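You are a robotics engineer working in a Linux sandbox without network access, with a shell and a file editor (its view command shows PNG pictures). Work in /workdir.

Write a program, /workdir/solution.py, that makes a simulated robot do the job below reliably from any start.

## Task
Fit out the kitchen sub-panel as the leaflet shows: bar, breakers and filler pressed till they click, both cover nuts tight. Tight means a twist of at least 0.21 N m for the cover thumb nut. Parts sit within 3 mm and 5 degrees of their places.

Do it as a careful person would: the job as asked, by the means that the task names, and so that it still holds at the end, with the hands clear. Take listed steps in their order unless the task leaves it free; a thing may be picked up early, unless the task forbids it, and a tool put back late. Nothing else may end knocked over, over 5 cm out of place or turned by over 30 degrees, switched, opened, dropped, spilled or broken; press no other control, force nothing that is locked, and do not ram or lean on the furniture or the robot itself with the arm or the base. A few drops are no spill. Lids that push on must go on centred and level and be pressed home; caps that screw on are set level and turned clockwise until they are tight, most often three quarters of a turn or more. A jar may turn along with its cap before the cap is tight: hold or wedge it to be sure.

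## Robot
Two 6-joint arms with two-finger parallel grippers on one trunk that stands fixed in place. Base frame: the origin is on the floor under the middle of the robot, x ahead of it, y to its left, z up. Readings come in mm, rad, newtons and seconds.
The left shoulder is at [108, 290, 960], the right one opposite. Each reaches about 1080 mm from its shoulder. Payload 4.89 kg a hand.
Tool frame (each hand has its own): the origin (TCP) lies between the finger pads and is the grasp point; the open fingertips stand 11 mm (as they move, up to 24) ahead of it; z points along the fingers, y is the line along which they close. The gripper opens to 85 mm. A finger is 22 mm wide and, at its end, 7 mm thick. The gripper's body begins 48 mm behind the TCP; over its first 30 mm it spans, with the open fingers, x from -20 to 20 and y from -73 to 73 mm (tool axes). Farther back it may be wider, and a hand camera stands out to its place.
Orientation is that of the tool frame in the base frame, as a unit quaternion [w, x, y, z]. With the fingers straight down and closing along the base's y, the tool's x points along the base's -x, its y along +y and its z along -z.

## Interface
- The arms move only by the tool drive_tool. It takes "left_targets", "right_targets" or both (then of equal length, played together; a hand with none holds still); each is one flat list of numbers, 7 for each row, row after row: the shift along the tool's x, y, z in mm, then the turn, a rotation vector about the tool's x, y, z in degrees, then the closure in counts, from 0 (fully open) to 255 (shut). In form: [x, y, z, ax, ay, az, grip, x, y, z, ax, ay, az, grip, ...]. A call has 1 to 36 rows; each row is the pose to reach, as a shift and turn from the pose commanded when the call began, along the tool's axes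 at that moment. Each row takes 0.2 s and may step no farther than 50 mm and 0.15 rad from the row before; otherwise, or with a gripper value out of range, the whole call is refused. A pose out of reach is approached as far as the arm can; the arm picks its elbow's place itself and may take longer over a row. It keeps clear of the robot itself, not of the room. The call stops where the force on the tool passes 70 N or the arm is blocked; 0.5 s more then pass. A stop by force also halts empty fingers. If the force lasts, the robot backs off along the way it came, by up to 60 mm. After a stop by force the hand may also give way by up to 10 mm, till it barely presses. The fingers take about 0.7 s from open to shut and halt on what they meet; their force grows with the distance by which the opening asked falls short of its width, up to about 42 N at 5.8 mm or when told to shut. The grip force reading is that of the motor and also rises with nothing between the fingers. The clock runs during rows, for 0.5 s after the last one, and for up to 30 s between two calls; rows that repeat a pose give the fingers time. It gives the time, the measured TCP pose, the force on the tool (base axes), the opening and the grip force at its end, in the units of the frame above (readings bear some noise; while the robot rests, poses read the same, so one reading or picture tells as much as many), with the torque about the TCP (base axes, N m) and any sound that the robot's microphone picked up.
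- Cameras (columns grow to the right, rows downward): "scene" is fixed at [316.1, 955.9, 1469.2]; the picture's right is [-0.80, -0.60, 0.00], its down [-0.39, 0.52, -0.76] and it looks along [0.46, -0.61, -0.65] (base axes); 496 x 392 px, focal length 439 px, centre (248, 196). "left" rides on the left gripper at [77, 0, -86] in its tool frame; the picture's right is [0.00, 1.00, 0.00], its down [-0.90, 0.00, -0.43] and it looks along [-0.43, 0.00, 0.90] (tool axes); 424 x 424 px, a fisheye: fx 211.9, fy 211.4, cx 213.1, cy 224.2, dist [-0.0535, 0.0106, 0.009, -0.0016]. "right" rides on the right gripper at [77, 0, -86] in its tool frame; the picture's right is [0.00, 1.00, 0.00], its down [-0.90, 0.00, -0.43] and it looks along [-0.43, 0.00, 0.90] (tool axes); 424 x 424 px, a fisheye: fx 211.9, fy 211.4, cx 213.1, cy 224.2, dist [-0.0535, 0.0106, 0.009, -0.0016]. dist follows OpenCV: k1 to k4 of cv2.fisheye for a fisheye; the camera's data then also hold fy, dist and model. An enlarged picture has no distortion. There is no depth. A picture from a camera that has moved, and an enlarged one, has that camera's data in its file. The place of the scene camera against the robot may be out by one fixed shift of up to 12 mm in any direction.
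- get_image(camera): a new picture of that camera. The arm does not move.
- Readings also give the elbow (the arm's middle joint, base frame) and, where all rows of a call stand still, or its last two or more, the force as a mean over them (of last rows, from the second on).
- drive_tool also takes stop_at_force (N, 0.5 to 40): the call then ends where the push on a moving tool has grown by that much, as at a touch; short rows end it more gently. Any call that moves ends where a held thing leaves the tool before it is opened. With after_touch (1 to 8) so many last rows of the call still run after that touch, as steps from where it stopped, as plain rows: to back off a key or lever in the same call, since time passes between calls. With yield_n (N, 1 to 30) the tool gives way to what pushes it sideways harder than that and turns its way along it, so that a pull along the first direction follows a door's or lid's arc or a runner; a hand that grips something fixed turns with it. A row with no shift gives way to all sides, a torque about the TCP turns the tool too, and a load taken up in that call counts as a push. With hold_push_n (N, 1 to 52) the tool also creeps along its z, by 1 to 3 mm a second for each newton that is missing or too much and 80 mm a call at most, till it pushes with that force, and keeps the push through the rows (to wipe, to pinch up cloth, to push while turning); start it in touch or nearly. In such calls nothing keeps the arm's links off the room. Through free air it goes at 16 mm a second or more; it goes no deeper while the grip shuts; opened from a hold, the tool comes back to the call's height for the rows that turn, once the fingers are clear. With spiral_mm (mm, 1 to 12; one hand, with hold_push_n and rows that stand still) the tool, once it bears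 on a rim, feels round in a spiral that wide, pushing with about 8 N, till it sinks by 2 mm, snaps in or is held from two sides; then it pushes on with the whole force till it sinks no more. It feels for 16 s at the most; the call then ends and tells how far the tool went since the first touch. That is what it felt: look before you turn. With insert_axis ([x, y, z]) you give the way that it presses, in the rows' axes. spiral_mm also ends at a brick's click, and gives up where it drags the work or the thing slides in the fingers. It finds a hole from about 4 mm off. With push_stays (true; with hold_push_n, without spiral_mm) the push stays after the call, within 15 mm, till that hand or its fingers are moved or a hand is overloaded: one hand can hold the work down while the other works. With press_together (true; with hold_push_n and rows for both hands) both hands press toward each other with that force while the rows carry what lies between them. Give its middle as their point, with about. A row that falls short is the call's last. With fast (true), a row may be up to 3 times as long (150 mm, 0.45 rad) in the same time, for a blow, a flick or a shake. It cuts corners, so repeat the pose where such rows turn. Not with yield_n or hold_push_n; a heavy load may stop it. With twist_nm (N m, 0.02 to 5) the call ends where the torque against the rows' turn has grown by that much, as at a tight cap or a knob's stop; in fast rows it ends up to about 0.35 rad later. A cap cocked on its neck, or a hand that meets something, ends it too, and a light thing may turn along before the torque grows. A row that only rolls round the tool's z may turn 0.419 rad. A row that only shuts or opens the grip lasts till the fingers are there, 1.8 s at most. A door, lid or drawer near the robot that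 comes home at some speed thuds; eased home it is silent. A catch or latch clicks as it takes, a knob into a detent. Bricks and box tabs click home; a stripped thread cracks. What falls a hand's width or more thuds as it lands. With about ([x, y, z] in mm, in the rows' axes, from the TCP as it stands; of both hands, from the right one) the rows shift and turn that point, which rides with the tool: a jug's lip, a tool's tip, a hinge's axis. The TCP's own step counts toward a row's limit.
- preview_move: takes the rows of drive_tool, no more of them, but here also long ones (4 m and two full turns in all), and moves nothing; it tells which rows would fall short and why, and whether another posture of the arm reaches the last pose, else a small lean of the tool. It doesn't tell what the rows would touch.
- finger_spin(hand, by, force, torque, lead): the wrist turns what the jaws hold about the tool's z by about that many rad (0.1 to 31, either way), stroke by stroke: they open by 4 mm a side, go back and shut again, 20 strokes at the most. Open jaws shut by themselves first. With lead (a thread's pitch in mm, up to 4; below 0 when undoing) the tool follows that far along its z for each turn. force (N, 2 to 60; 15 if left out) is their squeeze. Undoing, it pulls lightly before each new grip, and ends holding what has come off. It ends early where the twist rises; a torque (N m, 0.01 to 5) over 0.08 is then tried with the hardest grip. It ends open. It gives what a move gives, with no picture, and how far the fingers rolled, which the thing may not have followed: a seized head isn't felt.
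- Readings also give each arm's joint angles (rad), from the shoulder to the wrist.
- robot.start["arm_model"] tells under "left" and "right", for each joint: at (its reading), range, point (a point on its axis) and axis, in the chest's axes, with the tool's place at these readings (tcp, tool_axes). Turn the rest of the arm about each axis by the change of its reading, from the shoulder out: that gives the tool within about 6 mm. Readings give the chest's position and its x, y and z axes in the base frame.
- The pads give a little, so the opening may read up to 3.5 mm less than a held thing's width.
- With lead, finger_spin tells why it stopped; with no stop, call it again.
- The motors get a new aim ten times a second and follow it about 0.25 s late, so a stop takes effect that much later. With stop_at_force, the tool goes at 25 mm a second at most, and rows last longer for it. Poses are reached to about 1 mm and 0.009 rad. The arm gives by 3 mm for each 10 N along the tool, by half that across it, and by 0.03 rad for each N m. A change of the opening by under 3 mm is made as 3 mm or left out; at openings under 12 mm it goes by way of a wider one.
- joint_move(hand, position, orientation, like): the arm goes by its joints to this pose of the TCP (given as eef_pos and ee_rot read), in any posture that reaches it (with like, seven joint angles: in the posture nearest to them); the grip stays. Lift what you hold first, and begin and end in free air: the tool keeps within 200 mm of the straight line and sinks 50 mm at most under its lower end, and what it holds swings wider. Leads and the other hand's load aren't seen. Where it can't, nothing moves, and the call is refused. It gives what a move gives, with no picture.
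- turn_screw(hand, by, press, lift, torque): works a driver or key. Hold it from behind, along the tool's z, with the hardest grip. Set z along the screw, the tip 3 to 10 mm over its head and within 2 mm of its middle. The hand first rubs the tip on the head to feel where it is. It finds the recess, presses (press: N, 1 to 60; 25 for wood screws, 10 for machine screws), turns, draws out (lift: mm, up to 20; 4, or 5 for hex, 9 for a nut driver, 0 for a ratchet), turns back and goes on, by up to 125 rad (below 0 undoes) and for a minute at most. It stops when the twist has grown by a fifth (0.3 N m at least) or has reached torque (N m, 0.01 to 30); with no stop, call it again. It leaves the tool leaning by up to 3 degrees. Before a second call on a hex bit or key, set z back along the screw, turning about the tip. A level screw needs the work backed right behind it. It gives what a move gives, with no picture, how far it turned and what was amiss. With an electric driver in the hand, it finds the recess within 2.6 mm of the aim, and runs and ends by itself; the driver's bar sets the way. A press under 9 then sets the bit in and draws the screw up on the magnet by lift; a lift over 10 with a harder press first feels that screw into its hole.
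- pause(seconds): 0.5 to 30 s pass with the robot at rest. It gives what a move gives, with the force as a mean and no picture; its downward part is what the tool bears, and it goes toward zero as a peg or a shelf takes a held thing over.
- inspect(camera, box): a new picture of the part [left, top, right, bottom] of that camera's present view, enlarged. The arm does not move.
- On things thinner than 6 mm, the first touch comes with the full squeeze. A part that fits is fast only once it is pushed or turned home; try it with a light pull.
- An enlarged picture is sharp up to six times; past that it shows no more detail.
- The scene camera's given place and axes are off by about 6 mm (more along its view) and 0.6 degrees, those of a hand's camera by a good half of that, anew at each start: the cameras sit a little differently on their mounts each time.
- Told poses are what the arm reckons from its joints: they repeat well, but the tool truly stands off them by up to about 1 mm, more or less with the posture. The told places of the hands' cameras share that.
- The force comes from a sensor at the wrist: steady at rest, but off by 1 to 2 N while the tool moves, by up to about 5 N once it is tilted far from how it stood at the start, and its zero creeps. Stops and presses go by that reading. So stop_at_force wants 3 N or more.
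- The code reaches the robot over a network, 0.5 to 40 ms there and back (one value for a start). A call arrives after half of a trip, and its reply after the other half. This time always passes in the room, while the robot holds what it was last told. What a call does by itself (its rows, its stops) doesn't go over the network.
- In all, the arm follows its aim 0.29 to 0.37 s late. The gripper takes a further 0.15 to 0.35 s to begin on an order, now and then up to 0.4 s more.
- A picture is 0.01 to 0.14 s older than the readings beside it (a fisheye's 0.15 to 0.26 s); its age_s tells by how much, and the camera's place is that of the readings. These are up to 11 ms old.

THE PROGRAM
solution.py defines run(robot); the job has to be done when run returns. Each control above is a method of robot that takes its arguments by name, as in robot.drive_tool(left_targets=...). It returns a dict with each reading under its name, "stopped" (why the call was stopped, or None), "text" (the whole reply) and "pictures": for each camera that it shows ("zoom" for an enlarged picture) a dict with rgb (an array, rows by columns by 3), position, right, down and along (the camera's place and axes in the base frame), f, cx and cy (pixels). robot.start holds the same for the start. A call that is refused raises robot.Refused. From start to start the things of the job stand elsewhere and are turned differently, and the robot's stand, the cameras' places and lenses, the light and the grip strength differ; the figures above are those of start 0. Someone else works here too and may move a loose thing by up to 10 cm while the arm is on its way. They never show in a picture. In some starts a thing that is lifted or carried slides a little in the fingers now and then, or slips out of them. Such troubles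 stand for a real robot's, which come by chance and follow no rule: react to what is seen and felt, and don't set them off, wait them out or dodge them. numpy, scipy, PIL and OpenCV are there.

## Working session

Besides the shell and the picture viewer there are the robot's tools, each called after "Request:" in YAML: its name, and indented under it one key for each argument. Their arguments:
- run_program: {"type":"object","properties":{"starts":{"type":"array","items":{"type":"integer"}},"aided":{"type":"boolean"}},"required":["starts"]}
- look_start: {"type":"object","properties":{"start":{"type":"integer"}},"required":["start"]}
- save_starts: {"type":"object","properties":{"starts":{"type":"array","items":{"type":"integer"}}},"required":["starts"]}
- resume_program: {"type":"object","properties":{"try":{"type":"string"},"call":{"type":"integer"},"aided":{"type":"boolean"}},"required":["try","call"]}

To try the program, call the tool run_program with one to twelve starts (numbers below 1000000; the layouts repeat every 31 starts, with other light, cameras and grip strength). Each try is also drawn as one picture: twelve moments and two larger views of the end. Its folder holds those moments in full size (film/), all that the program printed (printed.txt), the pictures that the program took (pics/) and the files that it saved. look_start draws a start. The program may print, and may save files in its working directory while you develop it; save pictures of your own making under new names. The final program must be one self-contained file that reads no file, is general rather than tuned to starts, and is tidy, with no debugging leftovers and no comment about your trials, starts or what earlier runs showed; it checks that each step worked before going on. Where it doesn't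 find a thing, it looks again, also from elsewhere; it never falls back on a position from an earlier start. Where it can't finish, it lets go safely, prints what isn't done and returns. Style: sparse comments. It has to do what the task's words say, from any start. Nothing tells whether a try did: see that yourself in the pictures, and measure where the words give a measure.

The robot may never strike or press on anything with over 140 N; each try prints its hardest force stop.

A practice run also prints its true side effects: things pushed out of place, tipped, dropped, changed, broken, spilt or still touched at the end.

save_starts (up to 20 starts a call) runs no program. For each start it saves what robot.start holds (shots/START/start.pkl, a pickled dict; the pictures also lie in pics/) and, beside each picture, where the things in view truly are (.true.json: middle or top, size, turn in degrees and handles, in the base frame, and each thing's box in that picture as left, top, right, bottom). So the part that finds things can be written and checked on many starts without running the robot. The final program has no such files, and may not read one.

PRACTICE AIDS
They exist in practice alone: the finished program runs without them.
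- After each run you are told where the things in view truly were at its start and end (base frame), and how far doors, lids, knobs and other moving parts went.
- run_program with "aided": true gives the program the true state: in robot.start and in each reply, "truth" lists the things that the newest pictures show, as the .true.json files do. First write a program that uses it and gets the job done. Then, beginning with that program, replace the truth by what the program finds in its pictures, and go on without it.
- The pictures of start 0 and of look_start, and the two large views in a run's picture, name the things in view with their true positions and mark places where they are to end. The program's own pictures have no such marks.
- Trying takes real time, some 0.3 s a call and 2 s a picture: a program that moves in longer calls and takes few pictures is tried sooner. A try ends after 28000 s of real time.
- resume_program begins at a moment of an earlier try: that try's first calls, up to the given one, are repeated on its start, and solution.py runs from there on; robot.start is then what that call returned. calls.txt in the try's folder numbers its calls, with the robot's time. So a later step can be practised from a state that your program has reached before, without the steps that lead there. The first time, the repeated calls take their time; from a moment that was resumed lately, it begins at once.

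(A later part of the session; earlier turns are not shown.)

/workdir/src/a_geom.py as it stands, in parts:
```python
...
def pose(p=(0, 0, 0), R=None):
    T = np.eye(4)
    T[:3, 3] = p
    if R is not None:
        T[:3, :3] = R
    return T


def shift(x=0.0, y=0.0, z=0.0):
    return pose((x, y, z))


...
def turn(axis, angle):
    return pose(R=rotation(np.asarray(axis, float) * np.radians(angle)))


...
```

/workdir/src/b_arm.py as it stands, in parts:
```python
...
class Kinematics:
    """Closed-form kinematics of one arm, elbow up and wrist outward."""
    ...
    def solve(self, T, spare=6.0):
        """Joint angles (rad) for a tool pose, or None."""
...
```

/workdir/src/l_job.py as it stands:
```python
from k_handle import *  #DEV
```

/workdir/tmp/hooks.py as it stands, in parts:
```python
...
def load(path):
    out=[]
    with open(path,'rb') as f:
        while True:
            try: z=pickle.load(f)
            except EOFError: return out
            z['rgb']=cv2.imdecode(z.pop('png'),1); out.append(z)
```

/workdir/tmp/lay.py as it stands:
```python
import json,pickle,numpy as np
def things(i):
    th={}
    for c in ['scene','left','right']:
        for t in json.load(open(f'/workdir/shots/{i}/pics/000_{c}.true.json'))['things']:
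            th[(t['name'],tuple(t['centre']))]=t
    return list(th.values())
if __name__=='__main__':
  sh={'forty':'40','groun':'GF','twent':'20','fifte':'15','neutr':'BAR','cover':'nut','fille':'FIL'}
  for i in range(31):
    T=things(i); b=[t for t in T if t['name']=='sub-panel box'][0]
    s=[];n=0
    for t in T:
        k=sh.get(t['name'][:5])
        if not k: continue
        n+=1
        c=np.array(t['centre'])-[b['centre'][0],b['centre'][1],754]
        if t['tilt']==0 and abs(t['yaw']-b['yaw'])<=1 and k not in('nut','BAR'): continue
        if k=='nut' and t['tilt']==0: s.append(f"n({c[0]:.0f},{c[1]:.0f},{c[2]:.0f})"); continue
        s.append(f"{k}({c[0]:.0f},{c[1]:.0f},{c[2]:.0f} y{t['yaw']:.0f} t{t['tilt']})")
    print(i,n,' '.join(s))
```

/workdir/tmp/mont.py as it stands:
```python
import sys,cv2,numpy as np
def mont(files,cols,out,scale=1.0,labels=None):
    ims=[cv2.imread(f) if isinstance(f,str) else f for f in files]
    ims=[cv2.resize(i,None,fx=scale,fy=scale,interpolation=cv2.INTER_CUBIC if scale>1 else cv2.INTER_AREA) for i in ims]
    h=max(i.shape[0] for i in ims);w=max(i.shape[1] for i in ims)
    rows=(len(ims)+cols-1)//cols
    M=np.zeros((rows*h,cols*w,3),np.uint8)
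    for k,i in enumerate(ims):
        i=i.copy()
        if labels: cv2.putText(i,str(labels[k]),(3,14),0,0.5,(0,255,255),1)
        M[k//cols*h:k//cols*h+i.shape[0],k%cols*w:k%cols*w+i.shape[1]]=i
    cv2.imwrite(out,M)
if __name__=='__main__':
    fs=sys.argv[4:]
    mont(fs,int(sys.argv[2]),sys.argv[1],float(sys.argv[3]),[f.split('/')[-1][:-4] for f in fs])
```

View /workdir/runs/019_start0/film.png

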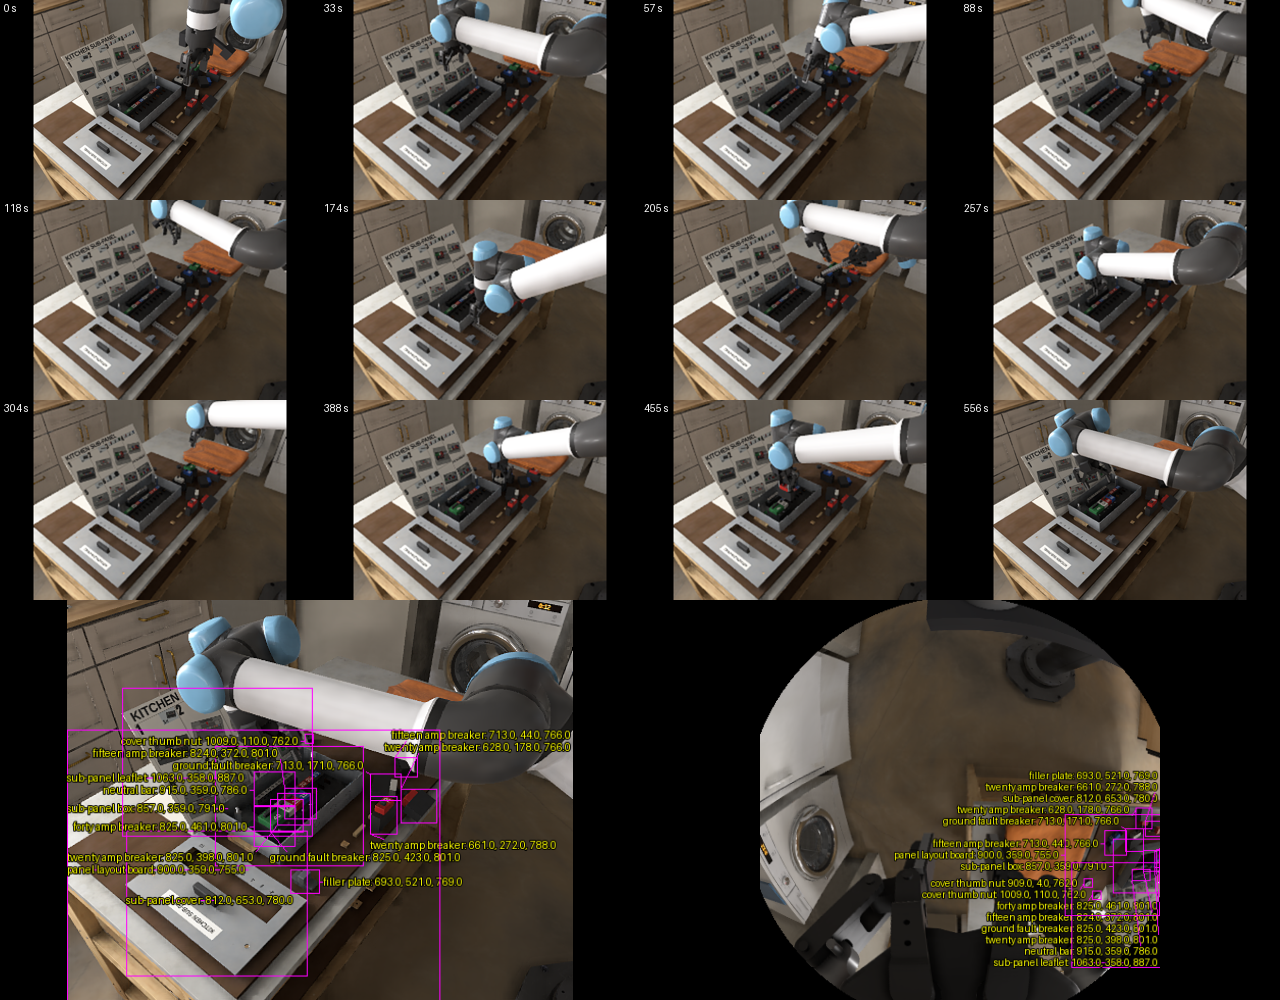

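```bash
cd /workdir; grep -A3 "box again" runs/019_start0/trace.txt | cut -c1-120; grep -B3 "box again" runs/019_start0/trace.txt | head -4 | cut -c1-120; cat tmp/showv.py; python3 tmp/lay.py | cut -c1-200 | head -40
```

```text
box again [-0.34 -0.02 -0.  ] 0.05 0.85
   #100 drive l8 t255  [914.8, 360.5, 819.0] F [-0.5, 0.3, 1.1] w 12.00 42.00  
   #101 drive l20 t258 {'stop_at_force': 5} [915.0, 360.3, 815.6] F [-1.2, 0.6, 0.7] w 12.00 41.70 STOP stopped in row 8
touch True [58.07  0.77 27.35]
--
box again [0.18 0.3  0.  ] -0.08 0.94
   #138 drive l5 t339  [825.5, 461.9, 883.0] F [-0.9, 0.2, -1.2] w 43.90 42.30  
   #139 drive l28 t344 {'stop_at_force': 5} [825.3, 461.5, 834.9] F [-0.1, 0.1, -1.4] w 43.90 41.90 STOP stopped in row 
touch True [-32.66 101.66  13.52]
--
box again [ 0.06 -0.12  0.  ] -0.01 0.93
   #165 drive l5 t397  [825.2, 423.0, 882.4] F [-0.3, 0.7, -0.1] w 43.90 41.40  
   #166 drive l28 t403 {'stop_at_force': 5} [825.2, 423.0, 834.6] F [-0.6, 0.7, 1.0] w 43.90 41.50 STOP stopped in row 2
touch True [-32.49  63.55  13.51]
--
box again [-0.02  0.04 -0.  ] -0.06 0.91
   #192 drive l5 t457  [824.8, 398.0, 883.2] F [0.3, 0.2, -1.2] w 43.90 41.50  
   #193 drive l28 t463 {'stop_at_force': 5} [825.0, 397.7, 834.9] F [-0.3, 0.4, 0.5] w 43.90 41.70 STOP stopped in row 2
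touch True [-32.74  38.04  13.11]
--
box again [ 0.2  -0.08  0.  ] -0.04 0.90
   #220 drive l5 t525  [824.3, 372.8, 882.9] F [0.1, 1.6, -0.2] w 43.90 41.50  
   #221 drive l28 t531 {'stop_at_force': 5} [824.3, 372.4, 834.5] F [0.6, 0.4, 0.7] w 43.90 41.50 STOP stopped in row 27
touch True [-33.17  12.71  13.5 ]
   #96 drive l36 t252  [915.0, 360.1, 880.4] F [-0.8, 0.5, 0.2] w 12.00 41.40  
   #97 drive l1 t253  [914.6, 360.3, 881.2] F [-1.1, 0.1, 0.4] w 12.00 41.70  
  sight bar 0.94 [-0.16  0.07  1.1 ] [0.01 0.31 0.04]
box again [-0.34 -0.02 -0.  ] 0.05 0.85
import sys,pickle,numpy as np
sys.path.insert(0,'/workdir/tmp')
from mont import mont
import hooks
V=hooks.load(sys.argv[1])
ids=[int(a) for a in sys.argv[4:]] or range(len(V))
mont([(255*(np.asarray(V[i]['rgb'])/255.)**.75).astype(np.uint8)[:,:,::-1] for i in ids],int(sys.argv[2]),'/workdir/tmp/m.png',float(sys.argv[3]),[f"{i} {V[i].get('tag','')}" for i in ids])
0 12 GF(-144,-188,12 y26 t90) 20(-196,-87,34 y0 t0) 20(-228,-181,12 y180 t72) 15(-144,-315,12 y46 t90) BAR(-173,89,6 y-5 t90) n(152,-249,8) n(52,-355,8)
1 12 GF(-204,-149,12 y173 t90) 20(-174,-265,12 y84 t90) BAR(-189,18,11 y-59 t90) n(-154,-145,8) FIL(-186,135,12 y-119 t90) n(151,-357,8)
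2 12 20(-185,-153,12 y67 t90) BAR(-194,-31,11 y-123 t98) n(148,-307,8) FIL(-176,107,12 y-173 t90) n(54,-355,8)
3 12 GF(-179,-179,12 y-87 t90) 15(-211,-81,13 y180 t88) BAR(-155,61,11 y-120 t92) n(55,-290,8) n(153,-262,8)
4 12 GF(-201,-171,12 y105 t90) 20(-127,-245,12 y22 t90) 20(-197,-363,12 y-175 t90) BAR(-163,-41,14 y-40 t85) n(156,-336,8) FIL(-172,127,12 y131 t90) n(-193,-218,8)
5 12 GF(-193,-140,12 y-95 t90) 20(-195,-373,12 y62 t90) BAR(-155,45,12 y62 t90) n(-201,-205,8) n(55,-355,8)
6 12 20(-214,-40,12 y172 t90) 15(-165,-158,12 y125 t90) BAR(-149,-27,11 y108 t90) n(61,-288,8) FIL(-135,132,12 y165 t90) n(-218,-283,8)
7 12 GF(-201,-214,12 y169 t90) 20(-225,-119,12 y-178 t90) BAR(-171,31,14 y-102 t90) n(-139,-157,8) FIL(-156,132,12 y132 t90) n(48,-356,8)
8 12 GF(-167,-158,12 y-45 t90) 20(-228,-84,12 y-175 t90) BAR(-155,60,11 y72 t90) n(57,-290,8) n(57,-355,8)
9 12 GF(-154,-180,12 y108 t90) 20(-225,-250,12 y174 t90) BAR(-141,63,10 y-107 t55) n(-212,-70,8) n(54,-355,8)
10 12 GF(-140,-119,12 y-8 t90) BAR(-177,-44,14 y174 t89) n(51,-291,8) FIL(-163,137,12 y170 t90) n(149,-263,8)
11 12 GF(-178,-183,12 y-74 t90) 20(-156,-327,12 y100 t90) BAR(-183,-5,13 y-136 t97) n(54,-291,8) FIL(-201,74,12 y152 t90) n(53,-356,8)
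12 12 GF(-192,-196,12 y170 t90) 15(-153,-255,12 y127 t90) 20(-145,-142,12 y-3 t90) BAR(-184,21,13 y119 t74) n(60,-289,8) FIL(-184,143,12 y-111 t90) n(61,-354,8)
13 12 GF(-156,-164,12 y38 t90) 20(-182,-270,12 y-89 t90) BAR(-140,-37,6 y-102 t90) n(55,-290,8) FIL(-178,108,12 y144 t90) n(55,-355,8)
14 12 GF(-144,-207,12 y-93 t90) 20(-151,-316,12 y-81 t90) GF(-130,-123,12 y164 t90) BAR(-204,-40,6 y-78 t90) n(55,-290,8) FIL(-187,134,12 y-113 t90) n(-222,-194,8)
15 12 GF(-156,-170,12 y-96 t90) 20(-163,-322,12 y80 t90) BAR(-155,69,6 y-68 t90) n(49,-291,8) n(48,-356,8)
16 12 GF(-137,-131,12 y2 t90) 20(-199,-326,12 y-61 t90) GF(-195,-181,12 y174 t90) 20(-122,-260,12 y172 t90) BAR(-196,20,6 y93 t90) n(55,-290,8) FIL(-143,8,12 y-117 t90) n(54,-355,8)
17 12 GF(-179,-155,12 y17 t90) 20(-166,-376,12 y-101 t90) BAR(-186,45,10 y-95 t118) n(64,-288,8) n(66,-353,8)
18 12 GF(-177,-197,12 y158 t90) BAR(-178,-58,11 y-8 t126) n(58,-290,8) FIL(-140,104,12 y134 t90) n(58,-355,8)
19 12 20(-201,-290,12 y113 t90) 20(-195,-128,12 y-107 t90) BAR(-152,-7,6 y88 t90) n(55,-290,8) FIL(-142,145,12 y145 t90) n(153,-338,8)
20 12 GF(-178,-154,12 y130 t90) BAR(-181,-26,13 y132 t83) n(50,-291,8) FIL(-187,87,12 y-147 t90) n(49,-356,8)
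21 12 40(-180,-146,25 y104 t90) GF(-222,-43,12 y175 t90) 20(-193,-330,12 y61 t90) 20(-145,-233,12 y106 t90) BAR(-170,-30,18 y-90 t0) n(55,-290,8) FIL(-135,147,12 y179 t90) n(54,-355,8)
22 12 GF(-198,-115,12 y-117 t90) GF(152,-341,12 y2 t90) BAR(-199,28,6 y71 t90) n(-169,-218,8) FIL(-193,123,12 y153 t90) nut(-240,-325,4 y-59 t90)
23 12 GF(-192,-184,12 y-127 t90) 20(-204,-101,12 y-121 t90) BAR(-141,-32,6 y83 t90) n(55,-290,8) FIL(-178,78,12 y160 t90) nut(-236,-284,2 y175 t34)
24 12 GF(-156,-152,12 y-47 t90) 20(-211,-95,12 y172 t90) 15(-232,-293,12 y-178 t90) 20(-161,-333,12 y-48 t90) BAR(-189,49,6 y-114 t90) n(52,-290,8) FIL(-124,160,12 y-167 t90) n(52,-355,8)
25 12 GF(-204,-164,12 y161 t90) 20(-227,-293,12 y-177 t90) GF(-140,-122,12 y126 t90) BAR(-172,-41,14 y14 t90) n(153,-258,8) FIL(-127,62,12 y-123 t90) n(54,-355,8)
26 12 15(-210,-272,12 y-86 t90) 20(-180,-143,12 y83 t90) BAR(-184,-14,13 y-112 t99) n(56,-290,8) FIL(-193,150,12 y-118 t90) n(-119,-249,8)
27 12 GF(-194,-157,12 y42 t90) 20(-170,-319,12 y109 t90) 20(-206,-381,12 y-179 t90) BAR(-172,2,14 y139 t90) n(56,-290,8) FIL(-205,152,12 y-106 t90) n(56,-355,8)
28 12 GF(-225,-192,12 y128 t90) 20(-207,-263,12 y94 t90) BAR(-194,-41,11 y-51 t86) n(44,-292,8) FIL(-130,61,12 y-157 t90) n(41,-357,8)
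29 12 BAR(-201,6,9 y66 t60) n(50,-291,8) FIL(-159,117,12 y-104 t90) n(-155,-155,8)
30 12 GF(-225,-236,13 y-180 t75) 15(-163,-150,12 y-85 t90) BAR(-177,-12,14 y-60 t99) n(55,-290,8) FIL(-175,123,12 y-162 t90) n(55,-355,8)
```

```bash
cd /workdir; cat > tmp/reach.py <<'E'
import sys,pickle,json,numpy as np
sys.path.insert(0,'/workdir/src')
from l_job import *
for s in range(31):
    st=pickle.load(open(f'shots/{s}/start.pkl','rb'))
    import glob
    things=[]
    for f in glob.glob(f'shots/{s}/pics/*.true.json')+glob.glob(f'shots/{s}/*.true.json'):
        j=json.load(open(f)); things+= j if isinstance(j,list) else j.get('things',[])
    b=[t for t in things if t['name']=='sub-panel box'][0]
    if s==0: print(b)
    arm=Kinematics(st['arm_model']['left'],np.array(st['chest position']))
    m=b['middle']; yaw=[v for k,v in b.items() if 'turn' in k][0]+90
    B=pose((m[0],m[1],m[2]-37))@turn(EZ,yaw)
    def spare(T):
        for sp in range(120,-40,-1):
            if arm.solve(T,sp) is not None: return sp
    G=KINDS['bar'].holds[0].G; N=KINDS['nut'].holds[0].G
    print(s,np.round(m),round(yaw,1),'bar',[spare(B@shift(58,0,z)@G) for z in (23,35,100)],'nut',[spare(B@shift(45,-132,z)@N) for z in (62,80,100)],'cover',spare(B@shift(0,0,100)@KINDS['cover'].holds[0].G))
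E
python3 tmp/reach.py
```

```text
{'name': 'sub-panel box', 'centre': [857.0, 359.0, 791.0], 'size': [310.0, 190.0, 74.0], 'yaw': -90.0, 'tilt': 0, 'foot_top_z': [754.0, 828.0], 'box': [145, 143, 291, 260]}Traceback (most recent call last):
  File "/workdir/tmp/reach.py", line 13, in <module>
    m=b['middle']; yaw=[v for k,v in b.items() if 'turn' in k][0]+90
      ~^^^^^^^^^^
KeyError: 'middle'
```

```bash
cd /workdir; sed -i "s/m=b\['middle'\]; yaw=.*/m=b['centre']; yaw=b['yaw']+90/; /if s==0/d" tmp/reach.py; python3 tmp/reach.py
```

```text
0 [857. 359. 791.] 0.0 bar [64, 62, 50] nut [53, 49, 45] cover 90
1 [844. 349. 791.] 0.0 bar [76, 75, 63] nut [63, 60, 56] cover 102
2 [846. 346. 791.] 0.0 bar [74, 72, 60] nut [60, 57, 53] cover 99
3 [846. 346. 791.] 0.0 bar [74, 72, 60] nut [60, 57, 53] cover 100
4 [854. 367. 791.] 1.0 bar [67, 66, 54] nut [55, 52, 48] cover 93
5 [845. 396. 791.] 0.0 bar [78, 76, 64] nut [72, 68, 64] cover 103
6 [853. 371. 791.] 1.0 bar [69, 67, 55] nut [57, 54, 50] cover 95
7 [858. 357. 791.] -1.0 bar [62, 61, 49] nut [53, 50, 46] cover 89
8 [855. 355. 791.] 0.0 bar [66, 64, 52] nut [54, 50, 46] cover 92
9 [846. 346. 791.] 0.0 bar [74, 72, 60] nut [60, 57, 53] cover 100
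10 [856. 355. 791.] -1.0 bar [64, 63, 51] nut [55, 51, 47] cover 90
11 [850. 380. 791.] 0.0 bar [72, 71, 59] nut [64, 61, 57] cover 98
12 [857. 357. 791.] 1.0 bar [64, 62, 50] nut [50, 47, 43] cover 90
13 [894. 359. 791.] 0.0 bar [27, 25, 14] nut [16, 13, 9] cover 53
14 [896. 346. 791.] 0.0 bar [24, 23, 11] nut [12, 9, 5] cover 51
15 [850. 360. 791.] -1.0 bar [71, 69, 57] nut [62, 58, 54] cover 97
16 [846. 346. 791.] 0.0 bar [74, 72, 60] nut [60, 57, 53] cover 100
17 [857. 363. 791.] 2.0 bar [64, 63, 51] nut [49, 46, 42] cover 90
18 [858. 361. 791.] 1.0 bar [63, 61, 50] nut [50, 47, 43] cover 89
19 [846. 346. 791.] 0.0 bar [74, 72, 60] nut [60, 57, 53] cover 100
20 [900. 362. 791.] -1.0 bar [21, 20, 8] nut [13, 10, 6] cover 48
21 [846. 346. 791.] 0.0 bar [74, 72, 60] nut [60, 57, 53] cover 100
22 [846. 346. 791.] 0.0 bar [74, 72, 60] nut [60, 57, 53] cover 100
23 [846. 346. 791.] 0.0 bar [74, 72, 60] nut [60, 57, 53] cover 100
24 [846. 358. 791.] -1.0 bar [75, 73, 61] nut [65, 62, 58] cover 101
25 [846. 346. 791.] 0.0 bar [74, 72, 60] nut [60, 57, 53] cover 100
26 [851. 363. 791.] 0.0 bar [70, 69, 57] nut [59, 56, 52] cover 96
27 [907. 352. 791.] 0.0 bar [14, 12, 1] nut [2, None, None] cover 40
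28 [857. 369. 791.] -2.0 bar [64, 63, 51] nut [59, 56, 51] cover 90
29 [852. 372. 791.] -1.0 bar [70, 68, 56] nut [62, 59, 55] cover 96
30 [854. 358. 791.] 0.0 bar [67, 65, 53] nut [55, 52, 48] cover 93
```

```bash
cd /workdir; ls -la --time-style=full-iso runs/019_start0 | head -20; ls -la --time-style=full-iso runs/019_start0/pics | sed -n '4p;$p'; tail -5 runs/019_start0/calls.txt; du -sh runs; df -h . | tail -1
```

```text
total 18684
drwxr-xr-x  4 agent agent     4096 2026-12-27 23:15:18.131944700 +0000 .
drwxr-xr-x 32 agent agent     4096 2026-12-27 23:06:02.351969659 +0000 ..
-rw-r--r--  1 agent agent     4918 1970-01-01 00:00:00.000000000 +0000 calls.txt
drwxr-xr-x  2 agent agent     4096 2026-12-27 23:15:18.103944701 +0000 film
-rw-r--r--  1 agent agent  1437696 1970-01-01 00:00:00.000000000 +0000 film.png
drwxr-xr-x  2 agent agent     4096 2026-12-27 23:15:03.902733081 +0000 pics
-rw-r--r--  1 agent agent       17 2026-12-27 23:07:59.231964410 +0000 printed.txt
-rw-r--r--  1 agent agent     1329 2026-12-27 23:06:02.359484223 +0000 solution.py
-rw-r--r--  1 agent agent    18418 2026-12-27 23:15:03.979945335 +0000 trace.txt
-rw-r--r--  1 agent agent 17638898 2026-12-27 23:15:03.923945338 +0000 views.pkl
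-rw-r--r-- 1 agent agent    266 1970-01-01 00:00:00.000000000 +0000 000_left.json
-rw-r--r-- 1 agent agent 247137 1970-01-01 00:00:00.000000000 +0000 269_zoom.png
227 546.9 s drive_tool
228 550.8 s drive_tool
229 550.8 s inspect
230 555.8 s drive_tool
231 555.8 s inspect
560M	runs
/dev/vda        252G  2.1G   80G   3% /
```

```bash
cd /workdir; for d in runs/012_* runs/018_*; do echo $d $(stat -c %y $d/solution.py | cut -c12-19) $(stat -c %y $d/views.pkl | cut -c12-19) $(tail -1 $d/calls.txt); done; nproc
```

```text
runs/012_start31 22:10:09 22:11:28 55 110.7 s inspect
runs/012_start32 22:09:26 22:10:48 55 106.8 s inspect
runs/012_start35 22:09:26 22:10:57 57 128.7 s inspect
runs/012_start40 22:09:43 22:11:11 57 129.8 s inspect
runs/012_start48 22:10:08 22:11:26 55 109.5 s inspect
runs/012_start49 22:09:25 22:10:47 55 110.9 s inspect
runs/012_start52 22:10:04 22:11:33 57 127.7 s inspect
runs/012_start53 22:09:46 22:11:14 57 127.8 s inspect
runs/012_start54 22:09:26 22:10:55 57 127.2 s inspect
runs/012_start56 22:10:09 22:11:36 57 126.1 s inspect
runs/012_start60 22:09:46 22:11:08 55 110.6 s inspect
runs/012_start61 22:09:46 22:11:16 57 128.6 s inspect
runs/018_start0 23:01:20 23:03:50 71 188.0 s drive_tool
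runs/018_start1 23:01:19 23:03:53 71 177.2 s drive_tool
2
```

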